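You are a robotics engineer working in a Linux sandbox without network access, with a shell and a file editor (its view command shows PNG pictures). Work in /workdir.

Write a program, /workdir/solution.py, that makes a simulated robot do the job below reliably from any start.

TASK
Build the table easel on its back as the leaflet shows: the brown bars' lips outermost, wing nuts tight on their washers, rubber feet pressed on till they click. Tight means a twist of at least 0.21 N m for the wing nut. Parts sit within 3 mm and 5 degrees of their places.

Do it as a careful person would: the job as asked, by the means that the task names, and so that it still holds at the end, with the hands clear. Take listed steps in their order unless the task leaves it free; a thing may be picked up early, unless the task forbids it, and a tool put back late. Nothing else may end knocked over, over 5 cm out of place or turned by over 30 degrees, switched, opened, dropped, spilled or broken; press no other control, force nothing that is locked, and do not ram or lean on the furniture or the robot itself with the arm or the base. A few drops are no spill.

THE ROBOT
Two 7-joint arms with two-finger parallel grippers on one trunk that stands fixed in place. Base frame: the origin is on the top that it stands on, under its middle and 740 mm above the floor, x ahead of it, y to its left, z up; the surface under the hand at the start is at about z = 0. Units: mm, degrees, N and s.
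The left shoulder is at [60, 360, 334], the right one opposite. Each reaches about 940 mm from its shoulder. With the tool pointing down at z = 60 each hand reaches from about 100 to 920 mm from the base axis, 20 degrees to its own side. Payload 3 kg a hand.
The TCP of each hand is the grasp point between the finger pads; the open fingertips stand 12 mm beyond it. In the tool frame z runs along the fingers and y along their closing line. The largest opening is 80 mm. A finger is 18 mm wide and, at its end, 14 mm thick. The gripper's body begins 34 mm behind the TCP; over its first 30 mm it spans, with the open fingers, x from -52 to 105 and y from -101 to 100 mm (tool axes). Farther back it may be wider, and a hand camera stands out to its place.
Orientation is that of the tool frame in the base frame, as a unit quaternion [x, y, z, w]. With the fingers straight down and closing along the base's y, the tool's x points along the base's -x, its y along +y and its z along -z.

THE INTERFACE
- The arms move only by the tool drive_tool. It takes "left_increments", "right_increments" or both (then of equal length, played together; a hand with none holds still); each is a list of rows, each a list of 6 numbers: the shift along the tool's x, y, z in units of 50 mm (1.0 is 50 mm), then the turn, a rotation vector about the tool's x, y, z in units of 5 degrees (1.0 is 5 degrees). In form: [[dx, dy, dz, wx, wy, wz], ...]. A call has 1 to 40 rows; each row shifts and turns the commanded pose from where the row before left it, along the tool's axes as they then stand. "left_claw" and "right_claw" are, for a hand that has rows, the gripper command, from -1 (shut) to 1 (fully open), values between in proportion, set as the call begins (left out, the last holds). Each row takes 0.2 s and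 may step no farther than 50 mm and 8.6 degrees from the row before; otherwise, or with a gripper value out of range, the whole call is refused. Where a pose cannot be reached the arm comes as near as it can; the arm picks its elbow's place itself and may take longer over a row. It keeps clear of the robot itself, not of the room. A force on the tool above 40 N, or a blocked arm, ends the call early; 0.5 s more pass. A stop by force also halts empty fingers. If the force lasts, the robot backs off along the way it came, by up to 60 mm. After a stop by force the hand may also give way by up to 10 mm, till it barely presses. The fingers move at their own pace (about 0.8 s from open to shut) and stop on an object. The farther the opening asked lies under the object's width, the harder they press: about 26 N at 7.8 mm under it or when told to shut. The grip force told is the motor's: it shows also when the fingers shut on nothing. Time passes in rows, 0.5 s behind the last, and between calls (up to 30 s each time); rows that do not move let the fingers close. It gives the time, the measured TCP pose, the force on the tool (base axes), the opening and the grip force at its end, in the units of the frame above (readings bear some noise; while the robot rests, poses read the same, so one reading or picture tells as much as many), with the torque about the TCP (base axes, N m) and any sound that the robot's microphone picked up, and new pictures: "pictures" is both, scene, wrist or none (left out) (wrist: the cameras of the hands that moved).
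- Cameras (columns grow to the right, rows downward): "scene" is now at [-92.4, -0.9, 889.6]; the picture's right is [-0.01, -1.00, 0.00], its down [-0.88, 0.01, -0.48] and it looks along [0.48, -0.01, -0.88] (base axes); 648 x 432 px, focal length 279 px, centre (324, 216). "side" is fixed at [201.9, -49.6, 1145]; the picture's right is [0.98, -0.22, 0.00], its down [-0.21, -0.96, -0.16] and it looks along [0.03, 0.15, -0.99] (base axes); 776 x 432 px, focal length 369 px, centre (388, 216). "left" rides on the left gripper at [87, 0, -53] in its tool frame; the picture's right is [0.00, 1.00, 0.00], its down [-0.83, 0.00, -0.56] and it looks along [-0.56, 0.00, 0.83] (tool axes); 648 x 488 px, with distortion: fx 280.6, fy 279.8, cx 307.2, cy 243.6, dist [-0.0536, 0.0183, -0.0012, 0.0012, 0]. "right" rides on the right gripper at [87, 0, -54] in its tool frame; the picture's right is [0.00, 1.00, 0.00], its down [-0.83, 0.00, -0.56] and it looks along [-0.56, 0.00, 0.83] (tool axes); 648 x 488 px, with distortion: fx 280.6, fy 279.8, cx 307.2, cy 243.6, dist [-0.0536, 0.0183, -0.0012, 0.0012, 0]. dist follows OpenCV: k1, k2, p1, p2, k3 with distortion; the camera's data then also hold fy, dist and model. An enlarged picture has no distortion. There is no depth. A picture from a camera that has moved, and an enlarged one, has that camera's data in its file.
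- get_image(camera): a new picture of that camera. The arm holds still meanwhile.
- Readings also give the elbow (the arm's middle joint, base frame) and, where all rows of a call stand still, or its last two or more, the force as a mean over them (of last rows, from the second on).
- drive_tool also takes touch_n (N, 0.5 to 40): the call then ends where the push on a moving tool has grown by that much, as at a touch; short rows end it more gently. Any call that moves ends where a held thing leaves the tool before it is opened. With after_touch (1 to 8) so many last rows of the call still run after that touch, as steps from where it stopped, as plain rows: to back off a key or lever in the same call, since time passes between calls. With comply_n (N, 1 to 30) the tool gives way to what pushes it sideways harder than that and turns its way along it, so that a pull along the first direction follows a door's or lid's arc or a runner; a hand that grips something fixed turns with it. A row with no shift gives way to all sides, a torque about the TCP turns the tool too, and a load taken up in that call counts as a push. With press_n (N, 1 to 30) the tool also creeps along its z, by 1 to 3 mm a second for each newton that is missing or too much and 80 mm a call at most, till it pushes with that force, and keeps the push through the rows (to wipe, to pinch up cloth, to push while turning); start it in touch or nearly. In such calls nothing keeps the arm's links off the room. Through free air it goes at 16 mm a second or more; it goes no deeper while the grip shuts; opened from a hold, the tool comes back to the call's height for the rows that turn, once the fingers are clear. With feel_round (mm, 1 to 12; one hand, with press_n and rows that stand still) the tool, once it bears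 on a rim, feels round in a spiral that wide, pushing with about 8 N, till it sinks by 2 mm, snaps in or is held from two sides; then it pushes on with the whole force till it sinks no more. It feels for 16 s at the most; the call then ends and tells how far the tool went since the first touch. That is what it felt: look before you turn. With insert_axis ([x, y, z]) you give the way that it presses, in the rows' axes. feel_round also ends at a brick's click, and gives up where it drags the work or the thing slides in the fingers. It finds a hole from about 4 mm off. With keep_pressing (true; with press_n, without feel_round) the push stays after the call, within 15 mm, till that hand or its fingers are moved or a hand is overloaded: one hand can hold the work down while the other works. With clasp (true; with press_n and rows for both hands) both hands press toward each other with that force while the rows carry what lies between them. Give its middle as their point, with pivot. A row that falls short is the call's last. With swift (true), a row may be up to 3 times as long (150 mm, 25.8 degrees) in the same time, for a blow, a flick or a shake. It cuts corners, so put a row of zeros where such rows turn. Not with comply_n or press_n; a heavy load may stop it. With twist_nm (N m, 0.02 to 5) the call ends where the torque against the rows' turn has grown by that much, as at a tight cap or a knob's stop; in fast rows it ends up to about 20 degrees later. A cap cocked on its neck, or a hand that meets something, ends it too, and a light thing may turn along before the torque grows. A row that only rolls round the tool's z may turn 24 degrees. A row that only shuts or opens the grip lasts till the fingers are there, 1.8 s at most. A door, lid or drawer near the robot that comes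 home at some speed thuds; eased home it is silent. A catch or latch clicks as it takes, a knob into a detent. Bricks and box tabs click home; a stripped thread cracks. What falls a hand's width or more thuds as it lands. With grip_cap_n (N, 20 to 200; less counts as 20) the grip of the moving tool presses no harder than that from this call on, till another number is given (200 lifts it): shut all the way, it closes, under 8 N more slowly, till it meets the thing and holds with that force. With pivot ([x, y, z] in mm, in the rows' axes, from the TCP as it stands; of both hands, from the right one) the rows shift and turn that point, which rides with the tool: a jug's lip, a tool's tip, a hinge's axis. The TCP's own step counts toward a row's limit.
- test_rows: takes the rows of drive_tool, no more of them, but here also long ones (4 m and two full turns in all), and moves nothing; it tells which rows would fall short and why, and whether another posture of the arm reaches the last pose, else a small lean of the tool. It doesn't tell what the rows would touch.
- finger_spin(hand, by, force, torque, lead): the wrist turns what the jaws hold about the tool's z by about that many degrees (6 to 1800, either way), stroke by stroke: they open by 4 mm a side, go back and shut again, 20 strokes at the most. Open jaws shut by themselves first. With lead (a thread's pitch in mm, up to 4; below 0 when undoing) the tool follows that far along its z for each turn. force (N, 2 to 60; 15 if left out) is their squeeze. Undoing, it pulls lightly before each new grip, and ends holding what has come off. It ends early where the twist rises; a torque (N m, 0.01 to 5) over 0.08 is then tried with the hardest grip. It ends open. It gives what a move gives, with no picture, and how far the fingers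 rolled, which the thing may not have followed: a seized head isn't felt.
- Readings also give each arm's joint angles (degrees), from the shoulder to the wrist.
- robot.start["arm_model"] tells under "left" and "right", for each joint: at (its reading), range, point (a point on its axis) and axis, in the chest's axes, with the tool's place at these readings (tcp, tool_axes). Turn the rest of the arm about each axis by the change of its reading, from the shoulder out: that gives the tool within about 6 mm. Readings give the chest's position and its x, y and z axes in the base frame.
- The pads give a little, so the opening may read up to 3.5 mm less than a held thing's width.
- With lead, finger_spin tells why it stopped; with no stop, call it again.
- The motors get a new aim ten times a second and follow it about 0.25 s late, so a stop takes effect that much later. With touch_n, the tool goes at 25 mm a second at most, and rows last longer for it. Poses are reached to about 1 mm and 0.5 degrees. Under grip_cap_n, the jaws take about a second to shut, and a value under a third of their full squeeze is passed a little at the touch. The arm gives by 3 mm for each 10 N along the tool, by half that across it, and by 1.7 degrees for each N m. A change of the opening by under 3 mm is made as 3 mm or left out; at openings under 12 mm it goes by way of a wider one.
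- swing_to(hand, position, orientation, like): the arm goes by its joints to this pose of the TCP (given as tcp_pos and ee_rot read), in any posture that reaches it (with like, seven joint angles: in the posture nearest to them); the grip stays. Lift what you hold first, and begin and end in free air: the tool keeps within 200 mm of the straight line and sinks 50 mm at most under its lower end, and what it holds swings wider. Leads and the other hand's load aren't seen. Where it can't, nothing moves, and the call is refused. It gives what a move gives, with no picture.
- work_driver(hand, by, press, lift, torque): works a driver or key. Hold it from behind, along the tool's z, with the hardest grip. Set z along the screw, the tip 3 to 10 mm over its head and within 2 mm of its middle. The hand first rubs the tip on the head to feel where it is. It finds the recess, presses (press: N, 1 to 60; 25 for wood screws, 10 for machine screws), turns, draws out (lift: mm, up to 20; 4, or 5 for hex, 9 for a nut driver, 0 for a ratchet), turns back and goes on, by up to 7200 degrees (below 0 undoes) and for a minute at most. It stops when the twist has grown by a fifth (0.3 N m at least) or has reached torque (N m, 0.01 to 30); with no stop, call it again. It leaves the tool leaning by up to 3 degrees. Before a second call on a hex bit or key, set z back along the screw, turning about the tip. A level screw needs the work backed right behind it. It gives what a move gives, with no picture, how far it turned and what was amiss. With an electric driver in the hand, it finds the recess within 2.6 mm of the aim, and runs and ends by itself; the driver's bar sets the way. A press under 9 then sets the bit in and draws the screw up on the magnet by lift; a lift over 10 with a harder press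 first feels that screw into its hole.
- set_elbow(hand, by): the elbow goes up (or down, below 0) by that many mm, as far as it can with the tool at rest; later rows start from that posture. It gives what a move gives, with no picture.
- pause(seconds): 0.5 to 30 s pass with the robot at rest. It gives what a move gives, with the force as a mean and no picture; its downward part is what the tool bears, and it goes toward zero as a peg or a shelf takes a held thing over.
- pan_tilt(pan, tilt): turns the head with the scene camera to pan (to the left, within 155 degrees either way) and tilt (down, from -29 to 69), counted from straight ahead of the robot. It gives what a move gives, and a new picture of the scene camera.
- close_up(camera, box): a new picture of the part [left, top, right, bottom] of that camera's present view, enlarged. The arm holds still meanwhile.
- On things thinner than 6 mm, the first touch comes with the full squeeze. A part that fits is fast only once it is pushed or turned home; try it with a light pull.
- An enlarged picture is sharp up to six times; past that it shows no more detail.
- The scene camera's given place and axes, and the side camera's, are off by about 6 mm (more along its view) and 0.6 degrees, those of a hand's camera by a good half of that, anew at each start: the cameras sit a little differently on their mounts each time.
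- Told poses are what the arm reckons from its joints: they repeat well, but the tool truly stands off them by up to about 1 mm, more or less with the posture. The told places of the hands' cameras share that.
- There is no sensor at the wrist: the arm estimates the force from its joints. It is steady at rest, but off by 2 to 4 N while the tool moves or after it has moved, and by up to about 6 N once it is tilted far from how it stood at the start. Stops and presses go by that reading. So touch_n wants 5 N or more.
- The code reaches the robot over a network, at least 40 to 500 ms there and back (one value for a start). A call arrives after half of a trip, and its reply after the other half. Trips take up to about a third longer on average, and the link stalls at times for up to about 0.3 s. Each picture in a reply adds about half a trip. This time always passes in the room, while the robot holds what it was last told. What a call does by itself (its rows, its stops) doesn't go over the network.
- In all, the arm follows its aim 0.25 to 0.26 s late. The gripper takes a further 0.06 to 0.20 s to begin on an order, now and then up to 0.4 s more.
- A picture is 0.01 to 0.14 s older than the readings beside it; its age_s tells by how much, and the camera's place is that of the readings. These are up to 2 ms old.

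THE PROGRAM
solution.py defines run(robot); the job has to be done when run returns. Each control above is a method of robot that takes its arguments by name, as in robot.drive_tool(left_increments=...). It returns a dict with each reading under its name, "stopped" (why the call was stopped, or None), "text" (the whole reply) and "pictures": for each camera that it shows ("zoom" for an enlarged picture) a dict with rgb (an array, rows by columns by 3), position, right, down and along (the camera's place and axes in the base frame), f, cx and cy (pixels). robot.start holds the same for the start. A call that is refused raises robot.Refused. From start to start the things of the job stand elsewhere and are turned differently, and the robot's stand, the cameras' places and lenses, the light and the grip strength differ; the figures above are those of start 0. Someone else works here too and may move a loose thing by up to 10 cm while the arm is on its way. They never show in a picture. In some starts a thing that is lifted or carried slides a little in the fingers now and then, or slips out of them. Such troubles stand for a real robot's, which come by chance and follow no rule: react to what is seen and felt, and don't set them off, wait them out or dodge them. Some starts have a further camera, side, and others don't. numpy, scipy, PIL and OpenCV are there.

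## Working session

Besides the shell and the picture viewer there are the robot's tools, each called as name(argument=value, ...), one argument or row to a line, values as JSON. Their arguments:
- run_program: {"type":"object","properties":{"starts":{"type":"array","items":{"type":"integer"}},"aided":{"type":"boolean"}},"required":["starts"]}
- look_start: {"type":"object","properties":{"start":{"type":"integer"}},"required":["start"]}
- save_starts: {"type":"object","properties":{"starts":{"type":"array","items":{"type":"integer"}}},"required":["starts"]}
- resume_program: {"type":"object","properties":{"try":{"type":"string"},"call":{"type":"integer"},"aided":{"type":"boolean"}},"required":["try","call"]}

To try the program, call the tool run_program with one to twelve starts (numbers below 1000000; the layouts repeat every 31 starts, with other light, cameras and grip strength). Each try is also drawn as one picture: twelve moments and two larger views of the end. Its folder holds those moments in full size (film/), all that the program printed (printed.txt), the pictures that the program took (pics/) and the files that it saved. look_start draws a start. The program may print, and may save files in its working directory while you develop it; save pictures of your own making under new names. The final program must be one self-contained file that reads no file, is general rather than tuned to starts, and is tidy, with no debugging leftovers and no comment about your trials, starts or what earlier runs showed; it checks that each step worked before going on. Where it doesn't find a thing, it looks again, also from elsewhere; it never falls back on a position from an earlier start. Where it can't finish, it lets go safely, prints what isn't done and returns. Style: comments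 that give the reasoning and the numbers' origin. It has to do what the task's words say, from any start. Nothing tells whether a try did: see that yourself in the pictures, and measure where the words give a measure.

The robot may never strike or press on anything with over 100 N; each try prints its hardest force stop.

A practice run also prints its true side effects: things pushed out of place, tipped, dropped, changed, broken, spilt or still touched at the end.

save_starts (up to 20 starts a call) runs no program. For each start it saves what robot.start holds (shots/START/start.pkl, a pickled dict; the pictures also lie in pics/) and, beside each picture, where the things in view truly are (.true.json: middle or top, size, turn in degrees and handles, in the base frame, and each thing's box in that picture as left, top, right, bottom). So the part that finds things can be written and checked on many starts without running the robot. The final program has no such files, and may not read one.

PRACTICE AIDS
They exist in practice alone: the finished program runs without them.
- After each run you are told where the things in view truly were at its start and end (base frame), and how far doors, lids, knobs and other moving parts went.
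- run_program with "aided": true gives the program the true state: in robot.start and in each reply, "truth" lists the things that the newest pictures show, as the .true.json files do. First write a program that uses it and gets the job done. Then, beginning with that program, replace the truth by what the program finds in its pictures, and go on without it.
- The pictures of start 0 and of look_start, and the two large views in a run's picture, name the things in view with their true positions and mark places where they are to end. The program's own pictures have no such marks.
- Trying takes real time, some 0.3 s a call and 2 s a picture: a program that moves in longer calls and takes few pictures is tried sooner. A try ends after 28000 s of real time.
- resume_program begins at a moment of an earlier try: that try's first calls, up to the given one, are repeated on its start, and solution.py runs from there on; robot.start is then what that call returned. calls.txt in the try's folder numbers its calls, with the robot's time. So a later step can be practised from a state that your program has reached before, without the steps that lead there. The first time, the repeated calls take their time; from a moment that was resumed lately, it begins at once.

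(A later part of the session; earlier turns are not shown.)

```bash
cd /workdir && cat src/g_bench.py src/h_grasp.py
```

```text
# ---------------------------------------------------------------- what lies where

# Each hand surveys from 400 mm up, over the leaflets. Tilted by 27 degrees at x = 380, its camera sees the table
# from the robot's plinths to the wall; the second row of stations is for what the fingers or a leaflet hid.
STATIONS = [(380, {"left": (560, 330, 100), "right": (-130, -360, -590, -800)}),
            (540, {"right": (-245, -475, -705, -15), "left": (215, 445)})]
LIKELY = 0.55       # a lower score is not taken for a part
CELL = 4
GRID = np.dstack([*np.indices(MAP_SIZE // CELL), np.zeros(MAP_SIZE // CELL)]) * CELL + (*MAP_CORNER + CELL / 2, 0)


def footprint(solids, grow=0, size=GRID.shape[:2]):
    return stencil(size, [(corners[:, :2] - MAP_CORNER) / CELL - 0.5 for corners in solids], grow)


def chart(mat, parts):
    """The lasting obstacles, and the mask of the table, from the cells where the mat and where parts were seen."""
    labels, _ = ndimage.label(cv2.morphologyEx(mat, cv2.MORPH_OPEN, disc(4)))
    wide = np.isin(labels, 1 + np.flatnonzero(np.bincount(labels.ravel())[1:] > 1500))
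    table = stencil(mat.shape, [np.argwhere(wide)])
    far, left = GRID[table > 0].max(0)[:2]
    tall = [np.array([(-1, 0, 0, far - 15)]), np.array([(0, -1, 0, left)])]     # the walls, with their switches

    # A leaflet is a rectangle without mat that has mat before it and beside it.
    covered, size = 1 - mat, (120, 150)
    origin = shift(*MAP_CORNER + (35 * CELL, 75 * CELL))
    for _ in range(3):
        found = []
        for yaw in range(-30, 31, 2):
            T = origin @ turn("z", yaw)
            inside = footprint([carry(T, TENT)], size=size)
            beside = footprint([carry(T, block(-14, 90, -224, 224, 0, 0))], size=size) > inside
            score, at = slide(np.pad(covered, ((0, 0), (0, 75)), constant_values=1), inside, beside)
            found.append((score, shift(*at * CELL) @ T))
        score, T = max(found, key=lambda find: find[0])
        note("tent", round(score, 2), T[:2, 3], heading(T[:, 0]))  #DBG
        if score < 0.68:
            break
        tall.append(ConvexHull(carry(T, TENT)).equations)
        covered[footprint([carry(T, TENT)], 3) > 0] = 0
    # Whatever else hides the mat is taken to be about as high as it is wide.
    clutter = covered & cv2.erode(table, disc(2)) & ~parts
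    heights = np.zeros(mat.shape, np.uint8)
    for radius, height in ((0, 22), (4, 60), (7, 150), (23, 255)):
        heights[cv2.dilate(cv2.erode(clutter, disc(radius)), disc(1.4 * radius + 1)) > 0] = height
    return Space(heights.repeat(CELL, 0).repeat(CELL, 1), tall), table.repeat(CELL, 0).repeat(CELL, 1)


class Part:
    def __init__(self, kind, shape, T, score=1.0):
        self.kind, self.shape, self.T, self.score = kind, shape, T, score

    def at(self, T):
        return Part(self.kind, self.shape, T, self.score)

    @property
    def middle(self):
        return carry(self.T, self.shape.middle)

    @property
    def solids(self):
        return self.shape.at(self.T)

    @property
    def sure(self):
        """True parts score from 0.78, shiny ones from 0.68; a black paint pan scores up to 0.72 as a foot."""
        return self.score > (0.66 if self.kind in ("washer", "nut") else 0.76)


class Bench:
    """What is known of the table: the lasting obstacles and the loose parts."""

    def __init__(self, link):
        self.arms = link.arms
        self.parts, self.kit = [], dict(KIT)    # kit counts what should lie about
        self.shapes = dict(SHAPES)              # the frame's grows as the easel is built
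        self.table, self.board_way = None, np.zeros(2)
        self.mat_seen, self.parts_seen = np.zeros((2, *GRID.shape[:2]), np.uint8)
        # Till the first survey, anything ahead may be as tall as a leaflet.
        self.room = Space().plus([np.array(block(350, 850, -1100, 1100, 0, 255))])

    def of_kind(self, kind):
        return [part for part in self.parts if part.kind == kind]

    def lacks(self, kind):
        return sum(part.sure for part in self.of_kind(kind)) < self.kit.get(kind, 0)

    def solids(self, without=()):
        return [solid for part in self.parts if part not in without for solid in part.solids]

    def space(self, *without):
        return self.room.plus(self.solids(without))

    def on_table(self, points):
        cells = np.clip((points[:, :2] - MAP_CORNER).astype(int), 0, MAP_SIZE - 1)
        return self.table[cells[:, 0], cells[:, 1]].all()

    def support(self, view, point, kind):
        """Where a small part that shows at this point rests: on its perch, on the board or on the mat."""
        def at(level):
            return view.ground(view.project(point), level + SHAPES[kind].middle[2]) - (0, 0, SHAPES[kind].middle[2])

        if kind not in ("washer", "nut", "foot"):
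            return np.r_[point[:2], 0]
        for board in self.of_kind("board"):
            if kind == "washer" and norm(carry(board.T, PERCHES) - at(PERCH_TOP)).min() < 10:
                return at(PERCH_TOP)
            if (abs(carry(inv(board.T), at(BOARD_TOP))[:2]) < (100, 70)).all():
                return at(BOARD_TOP)
        return at(0)

    def make_out(self, view, shapes, point, reach, others):
        """The Part of one of these shapes that a close view shows near point, among the other parts; or None."""
        view.known = [solid for part in others if part.kind in WOOD for solid in part.solids]
        beds = Space().plus([solid for part in others for solid, ink in zip(part.solids, part.shape.inks) if ink in ("wood", "board")], 0)
        seen = identify(view, shapes, self.support(view, point, next(iter(shapes))), reach, beds)
        tag(view, "clue", kinds=list(shapes), point=point, reach=reach, kind=seen.kind, T0=seen.T, T1=seen.T, score=seen.score, count=len(self.shapes["frame"].solids))  #DBG
        note("seen", list(shapes), np.round(point), round(reach), seen.kind, round(seen.score, 2), *([] if seen.T is None else [round(lean(seen.T))]), level=1 if seen.score > 0.4 else 2)  #DBG
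        if seen.score < LIKELY:
            return None
        T = seen.T
        if seen.kind == "board":
            # The board's outline is the same end for end; the washers show on which side the perches are.
            def washers(T):
                spots = carry(T, PERCHES[:, None] + [(6, 0, 1.6), (-6, 0, 1.6)])
                return sample(view.inked("grey"), view.project(spots)).sum() + 0.3 * T[:2, 0] @ self.board_way
            T = max((T, T @ turn("z", 180)), key=washers)
            self.board_way = T[:2, 0]
        elif seen.kind == "washer":
            T = flat(*T[:3, 3], heading(self.board_way))
        return Part(seen.kind, self.shapes[seen.kind], T, seen.score)

    def candidates(self, ink, radius, least):
        """The shapes, by kind, that a blob of this ink and radius may show at least this share of."""
        return {kind: shape for kind, shape in self.shapes.items()
                if shape.colour == ink and (self.lacks(kind) or kind == "foot")
                and (least if kind in STICKS else 0.45) < radius / shape.radius < (2.2 if kind in WOOD else 1.9)}

    def scan(self, arm, within, least):
        """Take in the whole view, and look closely at each unknown blob within that far to the side."""
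        view, tried = arm.look(), []
        if arm.mat is None:
            arm.mat = view.mat = mat_colour(view.rgb)
            if arm.mat is None:
                return
        tag(view, "station")  #DBG
        for _ in range(40):
            sure = [part for part in self.parts if part.sure]
            for ink, blob in clues(view, [solid for part in sure if part.kind != "board" for solid in part.solids]):
                outline = view.ground(np.argwhere(blob)[:, ::-1], 10)
                centre, radius = cv2.minEnclosingCircle(outline[:, :2].astype(np.float32))
                # The height of a small part is not known before the board is.
                shapes = self.candidates(ink, radius, least) if ink in ("board", "wood") or least < 0.5 or not self.lacks("board") else None
                if shapes and abs(centre[1] - view.T[1, 3]) < within and all(norm(np.subtract(centre, c)) > 3 for c in tried):
                    break
            else:
                break
            tried.append(centre)
            unseen = max(max(shape.radius for shape in shapes.values()) - radius, 0)
            close = arm.look((*centre, 10), radius + 15 + unseen)
            close.blob = outline
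            part = self.make_out(close, shapes, (*centre, 10), 8 + max(radius / 2, unseen), sure)
            if part:
                rivals = [other for other in self.parts if other.shape.colour == part.shape.colour
                          and norm(other.middle - part.middle) < max(10, 0 if other.sure else part.shape.radius / 3)]
                if all(part.score > other.score for other in rivals):
                    self.parts = [other for other in self.parts if other not in rivals] + [part]
        pixels = view.project(GRID)
        green = cv2.erode(view.inked("mat") * (1 - view.paint(view.hiders, 4)), disc(1))
        self.mat_seen |= (sample(green, pixels) > 0.5) & view.inside(pixels)
        self.parts_seen |= footprint([solid for part in self.parts if part.sure for solid in part.solids], 4)

    def survey(self):
        """Look over the whole table afresh, till the kit is complete."""
        space = self.space()
        self.parts, self.mat_seen[:], self.parts_seen[:] = [], 0, 0
        for arm in self.arms.values():
            arm.go(at_least(arm.aim, 400))
        for row, (x, stations) in enumerate(STATIONS):
            for hand, y in [(hand, y) for hand in stations for y in stations[hand]]:
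                # Stations at the right end are left out where no mat has been seen so far out.
                on_table = y > -500 or self.mat_seen[GRID[..., 1] < y + 100].sum() > 100
                plan = on_table and (row == 0 or any(map(self.lacks, KIT))) and space.plan(hand, [down((x, y, 400), 180, 27)])
                if plan:
                    arm = self.arms[hand]
                    arm.travel(space, plan)
                    if arm.mount is MOUNT:
                        arm.calibrate()
                    self.scan(arm, 260, 0.25 if row else 0.5)
            self.room, self.table = chart(self.mat_seen, self.parts_seen | footprint(self.solids(), 4))
            space = self.space()
            if not any(map(self.lacks, KIT)):
                break

    def search(self, point):
        """Look again at everything within 150 mm of this point from above, with an empty hand, and from elsewhere if need be."""
        space = self.space()
        hands = sorted((hand for hand in HANDS if self.arms[hand].load is None), key=lambda hand: norm(SHOULDER[hand] - point))
        stale = [part for part in self.parts if norm((part.middle - point)[:2]) < 150]
        for ahead, aside in ((60, 0), (130, 110), (130, -110)):
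            poses = [down((x, point[1] + aside, z), 180, 27) for z in (260, 330, 400) for x in (point[0] + ahead, 380)]
            plan = next(filter(None, (space.plan(hand, [T]) for T in poses for hand in hands)), None)
            if plan:
                arm = self.arms[plan.hand]
                arm.travel(space, plan)
                arm.grip(80)
                self.parts = [part for part in self.parts if part not in stale]
                self.scan(arm, 400, 0.25)
                if not any(self.lacks(kind) for kind in KIT if kind not in [arm.load.kind for arm in self.arms.values() if arm.load]):
                    break
        self.room, self.table = chart(self.mat_seen, self.parts_seen | footprint(self.solids(), 4))

    def locate(self, arm, part, view=None):
        """Measure again where a part lies. Raises Trouble if the plans made for it are void."""
        before, view = part.at(part.T), view or arm.look(part.middle, part.shape.radius + 15)
        seen = None
        if part.kind in WOOD:
            T, support = refine(view, part.shape, part.T, np.array([10, 10, 0, 0, 0, 3.0]))
            seen = Part(part.kind, part.shape, T, max(part.score, 0.8)) if support > (0.56 if part.kind == "frame" else 0.7) else None
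            tag(view, "locate", kind=part.kind, T0=part.T, T1=T, score=support, count=len(part.shape.solids))  #DBG
            note("locate", part.kind, "%.2f" % support, carry(T, part.shape.middle) - part.middle)  #DBG
        others = [other for other in self.parts if other is not part and other.sure]
        seen = seen or self.make_out(view, {part.kind: part.shape}, part.middle, 15, others)
        if not seen or (part.kind == "foot" and not seen.sure):
            self.parts.remove(part)
            raise Trouble(f"the {part.kind} was not where it had been", part.middle)
        part.T, part.score = seen.T, seen.score
        if norm(part.middle - before.middle) > 15 or abs(lean(part.T) - lean(before.T)) > 20:
            raise Trouble(f"the {part.kind} had been moved")


# ---------------------------------------------------------------- grasps

# held is the part's pose in the tool frame; width is the opening that the fingers should stop at.
Grasp = namedtuple("Grasp", "tool held opening width cost")
# Close to the table the hand can tilt this far before its camera or its body touches.
TILT_RANGE = (-36, 55)
TILTS = (0, 20, -20, 36, -36, 54)
# Where each piece of wood may be taken, along its x and nearest to its balance first, and its width there.
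WOOD_GRIPS = {"frame": ((0, -25, 25), 22), "mast": ((20, 60, -20, 100, -60), 20), "leg": ((0, -35, 35, -70, 70), 18),
              "ledge": ((0, 30, -30, 62, -62), 24), "bar": ((0, 20, -20), 24)}


def tip_depth(tilt):
    """How far the fingertips' lowest corner is under the TCP."""
    return 12 * np.cos(np.radians(tilt)) + 9 * abs(np.sin(np.radians(tilt)))


def pinch(point, tips, yaw, tilt):
    """The tool over point, with the fingertips' lowest corner at the height tips.

    Past a tilt of 37 degrees that corner would lie ahead of the point, so the tool stands back.
    """
    back = max(0, 12 * np.sin(np.radians(tilt)) - 9 * np.cos(np.radians(tilt)))
    return flat(*point[:2], tips + tip_depth(tilt), yaw) @ down((-back, 0, 0), 0, tilt)


def squared_to(T, tool):
    """The pose of a round part, turned about its own axis so that its y lies along the closing line."""
    return T @ turn("z", heading(T[:3, :3].T @ tool[:3, 1]) - 90)


def pinches(part):
    """(tool, the part's pose, width, cost) for each way to take a part as it lies."""
    T, floor = part.T, carry(part.T, part.shape.corners)[:, 2].min()
    if part.kind in WOOD:
        spots, width = WOOD_GRIPS[part.kind]
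        for (rank, x), yaw, tilt in itertools.product(enumerate(spots), (0, 180), TILTS):
            yield T @ pinch((x, 0), 2, yaw, tilt), T, width, 0.4 * rank + (tilt / 22) ** 2
    elif part.kind == "washer":
        # The fingers close along the row of perches, and reach 3 mm under the washer if there is room.
        perched = floor > BOARD_TOP + 4
        for yaw, tilt in itertools.product(range(0, 360, 30), (0, 12, -12, 24, -24, 36, -36) if perched else (0,)):
            tool = pinch(part.middle, floor - (3 + abs(tilt) / 12) * perched, heading(T[:, 0]) + yaw, tilt)
            yield tool, squared_to(T, tool), 17, 2 * abs(np.cos(np.radians(yaw))) * perched + abs(tilt) / 8
    elif part.kind == "nut" and abs(T[2, 1]) < 0.55:
        # By the boss, with the wings between the pads.
        boss = carry(T, (0, 0, NUT_BOSS / 2))
        for side, tilt in itertools.product((90, -90), TILTS):
            tool = pinch(boss, max(boss[2] - 2, floor + 1), heading(T[:, 1]) + side, tilt)
            yield tool, T, 12, np.degrees(np.arccos(np.clip(-tool[:3, 2] @ T[:3, 2], -1, 1))) / 10
    elif part.kind == "nut":
        # A nut on its side is taken by the wings' tips, with the fingers square to the wings.
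        for tilt in (-28, -36, -20):
            yield pinch(carry(T, (0, 0, 13)), floor, heading(T[:, 2]), tilt), T, 31, abs(tilt + 28) / 8
    elif 45 < lean(T) < 135:
        # A lying foot: the pads stay 4 mm behind its mouth, so as to stay off the leg's shoulder.
        for tilt in TILTS:
            ahead = 9 * np.cos(np.radians(tilt)) + 12 * max(np.sin(np.radians(tilt)), 0)
            tool = pinch(carry(T, (0, 0, 4 + ahead)), floor + 2, heading(-T[:, 2]), tilt)
            yield tool, squared_to(T, tool), 16, abs(tilt - 30) / 20
    else:
        # A standing foot is taken with the hand tilted fully one way, so that it lies level at full tilt the other way.
        for yaw, tilt in itertools.product(range(0, 360, 30), TILTS):
            tool = pinch(part.middle, floor + 4.5, yaw, tilt)
            yield tool, squared_to(T, tool), 16, abs(tilt) / 40


def grasps(part):
    """The ways to take a part, plainest first; with the fingers well open, or barely where it is cramped."""
    found = [Grasp(tool, inv(tool) @ T, width + room, width, cost + extra)
             for tool, T, width, cost in pinches(part) for room, extra in ((16, 0), (9, 1.5))]
    return sorted(found, key=lambda grasp: grasp.cost)


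@lru_cache(None)
def sample_loads(kind):
    """How a part that lies in its plain way will sit in the hand, to plan for steps ahead."""
    if kind is None:
        return [None]
    part = Part(kind, SHAPES[kind], shift(z=PERCH_TOP * (kind == "washer")))
    tilts = (-36, 54) if kind == "foot" else (0, 0) if kind in WOOD else (0,)
    found = [grasp for grasp in grasps(part) if grasp.opening > grasp.width + 10]
    return [part.at([grasp.held for grasp in found if abs(grasp.tool[2, 0] - np.sin(np.radians(tilt))) < 0.01][index * (tilt == 0)])
            for index, tilt in enumerate(tilts)]


def landing(load, T):
    """The tool's pose that sets its load down as at T, as nearly as the hand can tilt; None if the load would topple."""
    wanted = T @ inv(load.T)
    yaw = heading(wanted[:, 1]) + 90
    along = flat(0, 0, 0, yaw)[:3, 0]
    tilt = np.clip(np.degrees(np.arctan2(wanted[:3, 2] @ along, -wanted[2, 2])), *TILT_RANGE)
    tool = down((0, 0, 0), yaw, tilt)
    part = load.at(tool @ load.T)
    # A nut rights itself from 47 degrees, where its weight passes over the boss's rim.
    if norm(untwist(inv(T) @ part.T)[3:]) > (40 if load.kind == "nut" else 12):
        return None
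    lowest = min(carry(part.T, part.shape.corners)[:, 2].min(), -tip_depth(tilt))
    return shift(*(load.at(T).middle - part.middle)[:2], -lowest) @ tool


Pick = namedtuple("Pick", "part grasp plan cost")


class Handler:
    """Takes parts up and sets them down, with whichever hand can."""

    def __init__(self, link, bench):
        self.arms, self.bench = link.arms, bench

    def picks(self, part, useful=lambda hand, load: True, space=None):
        """The picks that there is room for and that an arm can reach, plainest first."""
        space, tried = space or self.bench.space(), []
        for grasp in grasps(part):
            if any(tool is grasp.tool for tool in tried) or not space.takes(raised(grasp.tool, 1), grasp.opening):
                continue
            tried.append(grasp.tool)
            # From the hover the camera sees the part past the fingertips; a lowered camera needs more height.
            hover = raised(grasp.tool, 100 if part.kind in WOOD or grasp.tool[2, 0] < -0.1 else 52)
            for hand in sorted(HANDS, key=lambda hand: norm(SHOULDER[hand] - part.middle)):
                plan = useful(hand, part.at(grasp.held)) and space.plan(hand, [hover, grasp.tool])
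                if plan:
                    yield Pick(part, grasp, plan, grasp.cost + plan.cost)

    def close_on(self, arm, tool, width):
        """Lower the open fingers to tool and shut them on something of that width."""
        arm.go(raised(tool, 30))
        # Where the fingertips have to go right down to the table, they feel for it.
        skim = carry(tool, hand_points(0))[:, 2].min() < self.bench.room.height(tool[:3, 3]) + 0.8
        arm.sink(raised(tool, -4 * skim), 7, 4)
        if arm.pose[2, 3] > tool[2, 3] + 2.5:
            raise Trouble("something was in the fingers' way", tool[:3, 3])
        if skim:
            arm.aim = arm.pose
            arm.rise(0.5)
        arm.grip(0)
        note("grip", arm.opening, width, (arm.pose - tool)[:3, 3])  #DBG
        if abs(arm.opening - width) > 3.5:
            raise Trouble("the fingers did not close on the part as they should", tool[:3, 3])

    def take(self, pick):
        """Carry out a pick; gives the arm, with the part lifted."""
        part, arm = pick.part, self.arms[pick.plan.hand]
        arm.travel(self.bench.space(), pick.plan)
        arm.grip(pick.grasp.opening)
        self.bench.locate(arm, part)
        grasp = min((grasp for grasp in grasps(part) if grasp.opening == pick.grasp.opening), default=None,
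                    key=lambda grasp: norm(untwist(inv(pick.grasp.tool) @ grasp.tool)))
        if not grasp or norm(untwist(inv(pick.grasp.tool) @ grasp.tool)) > 20 or not self.bench.space().takes(raised(grasp.tool, 1), grasp.opening):
            raise Trouble(f"the {part.kind} lies otherwise than it seemed")
        self.close_on(arm, grasp.tool, grasp.width)
        # The fingers centre and square the part; only the tool's misses along x and z remain.
        miss = (inv(arm.pose) @ grasp.tool)[:3, 3]
        arm.load = part.at(shift(miss[0], 0, miss[2]) @ grasp.held)
        self.bench.parts.remove(part)
        arm.go(raised(arm.aim, 20), step=8)
        arm.go(at_least(arm.aim, LOW), step=20)
        return arm

    def hold(self, frame, plan):
        """Grip one of the easel's sticks at the plan's last pose, and stay there."""
        arm, grip = self.arms[plan.hand], inv(frame.T) @ plan.poses[-1]
        arm.travel(self.bench.space(), plan)
        arm.grip(34)
        self.bench.locate(arm, frame)
        self.close_on(arm, frame.T @ grip, 18.5)
        arm.anchored = True
        return arm

    def drop_plan(self, space, hand, load, T):
        tool = landing(load, T)
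        if tool is not None and space.takes(raised(tool, 1), 50):
            return space.plan(hand, [at_least(raised(tool, 40), LOW), tool])
        return None

    def set_down(self, arm, plan, T):
        arm.travel(self.bench.space(), plan)
        tool, load = plan.poses[-1], arm.load
        arm.go(raised(tool, 36))
        arm.sink(raised(tool, -4), 5 if load.kind != "frame" else 7, 4)
        if arm.pose[2, 3] > tool[2, 3] + 8:
            raise Trouble("something lay where a part was to be set down", tool[:3, 3])
        arm.aim = arm.pose
        arm.let_go()
        self.bench.parts.append(load.at(T))
        arm.go(at_least(raised(arm.aim, 40), LOW), step=15)

    def free_poses(self, part, near):
        """Poses on the mat with room for a part and the fingers round it, nearest to a point first."""
        space = self.bench.space(part)
        ring = np.vstack([part.shape.cloud * (1, 1, 0) + step for step in lathe([(28, 0)], sides=8)])
        rests = [np.eye(4)] + [turn("y", 87), turn("y", -87)] * (part.kind == "foot")
        spots = np.array(list(itertools.product(range(210, 470, 40), range(-800, 600, 40))))
        for spot_xy in spots[norm(spots - near[:2]).argsort()]:
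            for yaw, rest in itertools.product(range(0, 360, 45), rests):
                T = flat(*spot_xy, 0, yaw)
                if self.bench.on_table(carry(T, ring)) and space.headroom(T, ring)[0] >= 0:
                    yield T @ part.shape.resting(rest)

    def move(self, part, poses, wanted=lambda T: True):
        """Move a part to the first of these poses that is wanted and that a hand can bring it to. Tells whether it did."""
        space = self.bench.space(part)
        picks = list(itertools.islice(self.picks(part, lambda hand, load: any(
            landing(load, load.shape.resting(rest)) is not None for rest in RESTS[part.kind][:2 if part.kind == "foot" else 1])), 10))
        for T in poses if picks else ():
            plans = ((pick, self.drop_plan(space, pick.plan.hand, part.at(pick.grasp.held), T)) for pick in picks)
            pick, plan = next(((pick, plan) for pick, plan in plans if plan), (None, None))
            if plan and wanted(T):
                note("move", part.kind, pick.plan.hand, T[:3, 3], heading(T[:, 0]))  #DBG
                arm = self.take(pick)
                self.set_down(arm, self.drop_plan(space, arm.hand, arm.load, T) or plan, T)
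                return True
        return False

    def put_aside(self, arm):
        """Set down whatever an arm carries, at the nearest free spot."""
        space = self.bench.space()
        for T in itertools.islice(self.free_poses(arm.load, arm.aim[:3, 3]), 400):
            plan = self.drop_plan(space, arm.hand, arm.load, T)
            if plan:
                return self.set_down(arm, plan, T)
        raise Trouble("there was no room to set a part down")
```

```bash
cd /workdir && cat src/i_steps.py
```

```text
# ---------------------------------------------------------------- the leaflet's steps

# The easel's pose, the room without the easel, and the room with it.
Site = namedtuple("Site", "F loose space")
Way = namedtuple("Way", "plan holder")      # the working hand's plan, and that of the hand that holds the easel
LEGS = [flat(*(a + b) / 2, FRAME_TOP, heading(b - a)) for a, b in zip(STUDS[:2], STUDS[2:])]
NUT_SEAT = BAR_TOP + WASHER_THICK
NUT_START = STUD_TOP - 4.4                  # a nut sinks this far before the thread begins


def plainest(plans):
    """The first plan in a plain posture, or else the least awkward one."""
    best = None
    for plan in filter(None, plans):
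        best = min(best or plan, plan, key=lambda plan: plan.cost)
        if best.cost < 1:
            break
    return best


def holder_for(site, plan, spots):
    """A plan for the other hand to grip the easel at one of these spots while plan is carried out."""
    hand = OTHER[plan.hand]
    found = []
    for tilt, spot_pose, yaw in itertools.product(TILTS, spots, (0, 180)):
        tool = site.F @ spot_pose @ pinch((0, 0), -1, yaw, tilt)
        holder = site.space.takes(tool, 34) and site.space.plan(hand, [raised(tool, 56), tool], beside=plan.path[-1])
        if holder:
            # The arms' true postures stray from the planned ones, so room between them counts for much.
            apart = arms_apart(plan.hand, plan.path, holder.path[-1])
            if apart > 52:
                found.append(holder._replace(cost=holder.cost + max(0, 90 - apart) / 25))
                if found[-1].cost < 1:
                    break
    return plainest(found)


def measure_load(arm, view, give, reaches, slides):
    """How the load truly sits in the fingers, and the support for that; slides are the slips to reckon with."""
    view.hide(None)
    expected = view.tool @ arm.load.T  #DBG

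    def fitted(slip):
        T = view.tool @ twist(slip) @ arm.load.T
        return fit(view, arm.load.shape, T, np.array(give, float), reaches, T[:3, :3])

    best = fitted(np.zeros(6))
    if best[1] < 0.7:
        # Among many tries one fits a little better by chance, so a slide has to fit clearly better.
        slid = max(map(fitted, slides), key=lambda find: find[1])
        best = slid if slid[1] > best[1] + 0.2 else best
    note("in hand", arm.load.kind, untwist(inv(expected) @ best[0]), "%.2f" % best[1])  #DBG
    tag(view, "in hand", kind=arm.load.kind, T0=expected, T1=best[0], score=best[1])  #DBG
    return inv(view.tool) @ best[0], best[1]


class Lay:
    """Lay a stick or a bar over its two pins."""
    stage = "wood"
    SLIDES = [(x, 0, z, 0, pitch, 0) for pitch in (0, 3, -3, 7, -7, 12, -12) for x in (0, 6, -6) for z in (0, 3)]

    def __init__(self, name, kind, place):
        self.name, self.kind, self.place = name, kind, place
        self.drop = (DOWEL_TOP if kind == "mast" else STUD_TOP) - place[2, 3]
        self.hover = STUD_TOP + 22 - place[2, 3]
        self.adds = {name: list(zip(SHAPES[kind].at(place), SHAPES[kind].inks))}

    def suits(self, load):
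        return True

    def way(self, site, hand, load):
        T = site.F @ self.place
        tool = T @ inv(load.T)
        if site.loose.headroom(T, load.shape.cloud)[0] > 3 and site.space.takes(tool, 38):
            plan = site.space.plan(hand, [raised(tool, self.hover), tool])
            return plan and Way(plan, None)
        return None

    def carry_out(self, job, way):
        arm, frame = job.arms[way.plan.hand], job.frame
        arm.travel(job.bench.space(), way.plan)
        # A hole clears its pin by 0.55 mm, and the pin's chamfer adds 1 mm; later tries are nudged by as much.
        for nudge in ((0, 0), (0, 0), (1.3, 0), (-1.3, 0), (0, 1.3), (0, -1.3)):
            view = arm.look(carry(arm.pose, (30, 0, 0)), 300)
            held, support = measure_load(arm, view, (10, 3, 1, 1, 1.5, 2), (3, 1.5, 0.8, 0.5), self.SLIDES)
            if support > 0.4:
                arm.load.T = held
            view.hide(arm.load)
            job.bench.locate(arm, frame, view)
            tool = frame.T @ self.place @ shift(*nudge) @ inv(arm.load.T)
            arm.go(raised(tool, self.hover - 8))
            arm.centre(raised(tool, self.drop + 2.5))
            arm.sink(raised(arm.aim, -self.drop - 6), 6, 3)
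            note("left to go", arm.pose[2, 3] - tool[2, 3])  #DBG
            if arm.pose[2, 3] < tool[2, 3] + 2.2:
                break
            arm.go(raised(tool, self.hover), step=10)
        else:
            raise Trouble(f"the {self.name} would not go over its pins")
        load, arm.aim = arm.load, arm.pose
        arm.let_go()
        arm.go(raised(tool, 85), step=20)
        place = frame.T @ self.place
        view = arm.look(carry(place, load.shape.middle), load.shape.radius + 15)
        T, support = fit(view, load.shape, place, np.array([1.5, 1.5, 1, 0.5, 1, 1]), (3, 1.5, 0.8), place[:3, :3])
        off = norm(carry(T, load.shape.corners) - carry(place, load.shape.corners)).max()
        note("laid", self.name, untwist(inv(place) @ T), "%.1f %.2f" % (off, support))  #DBG
        tag(view, "laid", kind=self.kind, T0=place, T1=T, score=support)  #DBG
        if support < 0.4 or off > 5:
            job.bench.parts.append(load.at(T))
            raise Trouble(f"the {self.name} did not stay in its place")


def sight_stud(job, arm, stud):
    """Where a stud's axis meets the table, from a close look."""
    for _ in range(2):
        T = shift(*carry(job.frame.T, (*stud, 0)))
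        view = arm.look(T[:3, 3] + (0, 0, 45), 14)
        S, support = fit(view, SHAPES["stud"], T, np.array([10, 10, 0, 0, 0, 0.0]), (3, 2, 1, 0.6))
        note("stud", (S - T)[:2, 3], "%.2f" % support)  #DBG
        tag(view, "stud", kind="stud", T0=T, T1=S, score=support)  #DBG
        if support > 0.6:
            return S[:3, 3]
        job.bench.locate(arm, job.frame)
    return carry(job.frame.T, (*stud, 0))


class Thread:
    """Put a washer or a nut on its stud."""
    SLIDES = [(x, 0, z, 0, pitch, 0) for pitch in (0, 15, -15) for x in (0, 2.5, -2.5) for z in (0, 2.5)]

    def __init__(self, kind, index):
        self.name, self.kind, self.stud = f"{kind} {index + 1}", kind, STUDS[index]
        self.stage = "washers" if kind == "washer" else self.name
        self.rest = BAR_TOP if kind == "washer" else NUT_START
        radius, height = (9, WASHER_THICK) if kind == "washer" else (16.5, 18)
        self.adds = {self.name: [(lathe([(radius, self.rest), (radius, self.rest + height)], shift(*self.stud), 12), None)]}
        self.yaw = 0.0          # how the part was put on, against the frame

    def suits(self, load):
        """Whether the part can stand upright with the hand tilted by no more than 60 degrees."""
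        return load.T[2, 2] < -0.5

    def way(self, site, hand, load):
        def plan(yaw):
            tool = site.F @ flat(*self.stud, STUD_TOP, yaw) @ inv(load.T)
            lowest = raised(tool, max(self.rest - STUD_TOP, BAR_TOP + 1.5 - carry(tool, hand_points(0))[:, 2].min()))
            return site.space.takes(lowest, 28) and site.space.plan(hand, [raised(tool, 44), lowest])

        # Fingers that close across the bar are farthest from its lip.
        best = plainest(plan(yaw) for yaw in (90, 270, 60, 120, 240, 300, 30, 150, 210, 330, 0, 180))
        return best and Way(best, None)

    def slid(self, arm):
        """Look at the part in the fingers; tells whether it has slid, and if so takes that down."""
        view = arm.look(carry(arm.pose @ arm.load.T, arm.load.shape.middle), arm.load.shape.radius + 8)
        held, support = measure_load(arm, view, (3, 1, 0.7, 2, 5, 10 * (self.kind == "nut")), (2, 1, 0.6), self.SLIDES)
        # What the pick told is surer than this slanting view: its error is that of the stud's sighting, and cancels.
        change = untwist(inv(arm.load.T) @ held)
        slid = support > 0.45 and (norm(change[:3]) > 2 or norm(change[3:5]) > 7)
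        if slid:
            arm.load.T = held
        return slid

    def put_on(self, job, arm):
        """Lower the part over its stud; tells whether it went on."""
        top = sight_stud(job, arm, self.stud) + (0, 0, STUD_TOP)
        tool = flat(*top, heading((arm.aim @ arm.load.T)[:, 0])) @ inv(arm.load.T)
        deep = min(STUD_TOP - self.rest, carry(tool, hand_points(0))[:, 2].min() - BAR_TOP)

        def depth():
            return tool[2, 3] - arm.pose[2, 3]

        arm.go(raised(tool, 12))
        arm.centre(raised(tool, 2.5))
        arm.sink(raised(arm.aim, -deep - 5), 7, 1.5)
        note("depth", depth(), deep)  #DBG
        if 1.3 < depth() < 0.6 * deep:      # past the chamfer, and only rubbing
            arm.sink(raised(arm.aim, depth() - deep - 3), 7, 1.5)
            note("depth", depth(), deep)  #DBG
        if depth() < 0.6 * deep:
            arm.aim = arm.pose
            arm.feel_in((0, 0, -1))
            note("felt", (tool - arm.pose)[:3, 3])  #DBG
        arm.aim = arm.pose
        # A washer that has tipped in the fingers goes down just as far, but beside its stud.
        return depth() > 0.6 * deep and not (self.kind == "washer" and self.slid(arm))

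    def carry_out(self, job, way):
        arm = job.arms[way.plan.hand]
        for _ in range(4):
            arm.travel(job.bench.space(), way.plan)
            if self.slid(arm):
                way = self.way(job.site(), arm.hand, arm.load)
                if not way:
                    raise Trouble(f"the {self.name} has slid too far in the fingers")
                arm.travel(job.bench.space(), way.plan)
            if self.put_on(job, arm):
                break
            arm.go(raised(arm.aim, 44), step=8)
        else:
            raise Trouble(f"the {self.name} would not go over its stud")
        released = arm.pose @ arm.load.T
        self.yaw = heading(released[:, 0]) - heading(job.frame.T[:, 0])
        arm.let_go(9)
        arm.go(raised(arm.aim, 46), step=12)
        if self.sight(arm, flat(*released[:2, 3], self.rest, heading(released[:, 0]))) is None:
            job.bench.locate(arm, job.frame)
            if self.sight(arm, job.frame.T @ flat(*self.stud, self.rest, self.yaw)) is None:
                raise Trouble(f"the {self.name} is not on its stud", released[:3, 3])

    def sight(self, arm, place):
        """The part's pose on its stud, if it is seen near that place."""
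        view = arm.look(place[:3, 3] + (0, 0, 5), 24)
        if self.kind == "washer":
            view.hiders += SHAPES["stud"].at(shift(*place[:2, 3]))
        T, best = None, 0.5
        for yaw in range(0, 180, 20 if self.kind == "nut" else 180):
            give = np.array([3, 3, 1.5, 0, 0, 20.0 * (self.kind == "nut")])
            found, support = fit(view, SHAPES[self.kind], place @ turn("z", yaw), give, (3, 2, 1, 0.6))
            if support > best:
                T, best = found, support
            if best > 0.8:
                break
        note("on stud", self.name, untwist(inv(place) @ T) if T is not None else None, "%.2f" % best)  #DBG
        tag(view, "on stud", kind=self.kind, T0=place, T1=T, score=best)  #DBG
        return T


class Tighten:
    """Run a nut down by half turns and tighten it, while the other hand holds the far end of the easel."""
    kind = None
    GRIP = 14           # the TCP over the nut's underside: the pads have the boss, and the wings between them

    def __init__(self, nut):
        self.name, self.stage, self.nut, self.stud = f"tightening {nut.name}", nut.stage, nut, nut.stud
        self.spots = [shift(150, 0, FRAME_TOP)] if self.stud[0] < 0 else [leg @ shift(-126) for leg in LEGS]
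        self.adds = {nut.name: [(lathe([(16.5, NUT_SEAT), (16.5, NUT_SEAT + 18)], shift(*self.stud), 12), None)]}
        self.bottom = NUT_START

    def strokes(self, site, hand, beside=None):
        """Plans for a half turn clockwise and the way back above the wings, from the middle of the wrist's range outward."""
        point = carry(site.F, (*self.stud, NUT_SEAT + self.GRIP))
        middle = heading(point - SHOULDER[hand]) + 180 + ZERO[hand][6]
        for yaw in middle + 90 + np.array([0, 30, -30, 55, -55]):
            poses = [down(point, yaw - turned) for turned in (0, 90, 180)]
            back = [raised(T, 36) for T in poses[::-1]]
            if site.loose.headroom(between(*poses[:2], 9, 15) + between(*poses[1:], 9, 15), hand_points(20)).min() > 0:
                plan = site.space.plan(hand, [back[-1], *poses, *back], 2, beside)
                if plan:
                    yield plan

    def way(self, site, hand, _):
        for plan in itertools.islice(self.strokes(site, hand), 3):
            holder = holder_for(site, plan, self.spots)
            if holder:
                return Way(plan, holder)
        return None

    def sight(self, job, arm):
        """The nut's pose on its stud."""
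        for _ in range(2):
            T = self.nut.sight(arm, job.frame.T @ flat(*self.stud, self.bottom, self.nut.yaw))
            if T is not None:
                return T
            job.bench.locate(arm, job.frame)
        raise Trouble(f"the {self.nut.name} was not made out on its stud")

    def stroke(self, arm, start, angle):
        """Grip the nut from above start, turn it by up to angle and let go. Tells whether it was tight."""
        arm.sink(start, 7, 5)
        if arm.pose[2, 3] > start[2, 3] + 3:
            raise Trouble("the fingers came down on a nut's wing")
        arm.grip(0)
        slack = arm.opening
        # Aiming 1.5 mm deeper presses with 4 N and follows the thread.
        pressed = raised(arm.aim, -1.5)
        stopped = arm.go(*[pressed @ turn("z", angle * share) for share in (0, 0.5, 1)], angle=23, twist_nm=0.5)
        # On a seated nut the pads slip round the boss till the wings wedge them apart: by 1.2 mm at 0.5 N m.
        wedged, loaded = arm.opening - slack, arm.read("wrist_torque")[2]
        arm.grip(max(18, arm.opening + 4))
        torque = abs(loaded - arm.read("wrist_torque")[2])
        note("stroke", round(angle), stopped, "slack %.1f wedged %.1f torque %.2f z %.1f" % (slack, wedged, torque, arm.pose[2, 3]))  #DBG
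        return (wedged > 0.8 or stopped is not None) and torque > 0.35

    def carry_out(self, job, way):
        holder = job.hold(job.frame, way.holder)
        arm = holder.other
        plan = max(self.strokes(job.site(), arm.hand, holder.q), default=None,
                   key=lambda plan: min(arms_apart(arm.hand, plan.path, holder.q), 90) / 25 - plan.cost)
        if not plan:
            raise Trouble("there was no room to turn a nut")
        arm.travel(job.bench.space(), plan)
        arm.grip(18)
        first, nut = heading(plan.poses[0][:, 0]), self.sight(job, arm)
        turned = (first - heading(nut[:, 0]) + 10) % 180 - 10       # where in the stroke the wings now stand
        for _ in range(22):
            start = down((*nut[:2, 3], self.bottom + self.GRIP), first - turned)
            back = wrap(heading(arm.aim[:, 0]) - first + 90) - 90 + turned
            above = at_least(arm.aim, start[2, 3] + 30)
            arm.go(*[above @ turn("z", back * share) for share in (0, 0, 0.5, 1)], step=15, angle=23)
            arm.go(raised(start, 26))
            tight = self.stroke(arm, start, 180 - turned)
            self.nut.yaw = heading(arm.pose[:, 0]) - heading(job.frame.T[:, 0])
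            self.bottom = max(self.bottom - (180 - turned) / 360, NUT_SEAT)     # the pitch is 1 mm
            turned = (first - heading(arm.pose[:, 0]) + 10) % 180 - 10
            if tight:
                break
        arm.go(raised(arm.aim, 36), step=15)
        seated = self.sight(job, arm)[2, 3] < NUT_SEAT + 3
        holder.let_go()
        holder.go(raised(holder.aim, 56), step=20)
        if not (tight and seated):
            raise Trouble(f"the {self.nut.name} did not come tight on its washer")


class Press:
    """Press a foot on its peg, while the other hand holds that leg."""
    kind = "foot"
    RUN = PEG_ROOT - PEG_TIP + 10       # the push starts 10 mm before the peg
    SLIDES = [(x, 0, z, 0, pitch, 0) for pitch in (0, 15, -15) for x in (0, 3, -3) for z in (0, 3)]

    def __init__(self, index):
        self.name = self.stage = f"foot {index + 1}"
        self.leg = LEGS[index]
        self.place = self.leg @ shift(PEG_ROOT, 0, PLY / 2) @ turn("y", -90)
        self.adds = {self.name: [(SHAPES["foot"].at(self.place)[0], None)]}

    def seated(self, F, load):
        return min((F @ self.place @ turn("z", flip) @ inv(load.T) for flip in (0, 180)), key=lambda tool: tool[2, 2])

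    def suits(self, load):
        """Whether the foot can lie level with the hand tilted by no more than 60 degrees."""
        return self.seated(np.eye(4), load)[2, 2] < -0.5

    def way(self, site, hand, load):
        tool, along = self.seated(site.F, load), (site.F @ self.leg)[:3, 0]
        start, end = shift(*-self.RUN * along) @ tool, shift(*10 * along) @ tool
        if self.suits(load) and site.space.takes(tool, 30) and site.space.takes(start, 30):
            plan = site.space.plan(hand, [raised(start, 60), start, end])
            holder = plan and holder_for(site, plan, [self.leg @ shift(x) for x in (40, 15, 55)])
            return holder and Way(plan, holder)
        return None

    def carry_out(self, job, way):
        arm, frame = job.arms[way.plan.hand], job.frame
        arm.travel(job.bench.space(), way.plan)
        arm.anchored = True
        holder = job.hold(frame, way.holder)
        leg = frame.T @ self.leg
        view = arm.look(carry(arm.pose @ arm.load.T, arm.load.shape.middle), 22)
        held, support = measure_load(arm, view, (0.7, 1, 3, 2, 5, 0), (2, 1, 0.6), self.SLIDES)
        change = untwist(inv(arm.load.T) @ held)
        if support > 0.45 and (norm(change[:3]) > 1.5 or norm(change[3:5]) > 6):
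            arm.load.T = held
        along = leg[:3, 0]
        arm.go(shift(*-self.RUN * along) @ self.seated(frame.T, arm.load), step=15)
        view = arm.look(carry(leg, (PEG_ROOT, 0, 6)), 35)
        T, support = fit(view, SHAPES["leg"], leg, np.array([3, 3, 0, 0, 0, 0.0]), (3, 2, 1, 0.6))
        note("peg", untwist(inv(leg) @ T), "%.2f" % support)  #DBG
        tag(view, "peg", kind="leg", T0=leg, T1=T, score=support)  #DBG
        tool = shift(*(T - leg)[:3, 3] * (support > 0.4)) @ self.seated(frame.T, arm.load)
        arm.centre(shift(*(7 - self.RUN) * along) @ tool, along)
        clicked = self.push(arm, tool, along)
        if clicked:
            arm.let_go()
        arm.go(shift(*-self.RUN * along) @ tool, step=8)
        arm.anchored = False
        holder.let_go()
        for hand in (holder, arm):
            hand.go(raised(hand.aim, 60), step=20)
        if not clicked:
            raise Trouble(f"the {self.name} did not click")

    @staticmethod
    def push(arm, tool, along):
        """Push the foot over the peg and home; tells whether it clicked."""
        def short():
            return (tool - arm.pose)[:3, 3] @ along

        arm.sink(shift(*14 * along) @ arm.aim, 6, 2)
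        note("short", short())  #DBG
        if short() > 8:
            arm.aim = arm.pose
            arm.feel_in(along)
            note("felt", short())  #DBG
            if short() > 8:
                return False
        # The push grows by about 5 N a step; such fits take 24 N at the most.
        before = arm.read("force")
        for _ in range(10):
            if "heard" in arm.link.reading["text"] or (before - arm.read("force")) @ along > 28:
                break
            arm.go(shift(*2.5 * along) @ arm.aim, step=1.3)
            note("push", round(short(), 1), (before - arm.read("force")) @ along, "heard" in arm.link.reading["text"])  #DBG
        clicked, arm.aim = "heard" in arm.link.reading["text"], arm.pose
        return clicked


NUTS = [Thread("nut", index) for index in range(4)]
STEPS = [Lay("mast", "mast", shift(z=FRAME_TOP)), Lay("first leg", "leg", LEGS[0]), Lay("second leg", "leg", LEGS[1]),
         # A bar's lip is on its +y side, and has to face away from the frame's middle.
         Lay("ledge", "ledge", flat(*DOWELS[0], FRAME_TOP + PLY, 90)), Lay("top bar", "bar", flat(*DOWELS[1], FRAME_TOP + PLY, -90)),
         *[Thread("washer", index) for index in range(4)], *[step for nut in NUTS for step in (nut, Tighten(nut))], Press(0), Press(1)]


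@lru_cache(None)
def easel(done):
    """The easel's shape once so many steps are done."""
    pieces = {"frame": list(zip(SHAPES["frame"].solids, SHAPES["frame"].inks))}
    for step in STEPS[:done]:
        pieces.update(step.adds)
    return Shape([solid for piece in pieces.values() for solid in piece])
```

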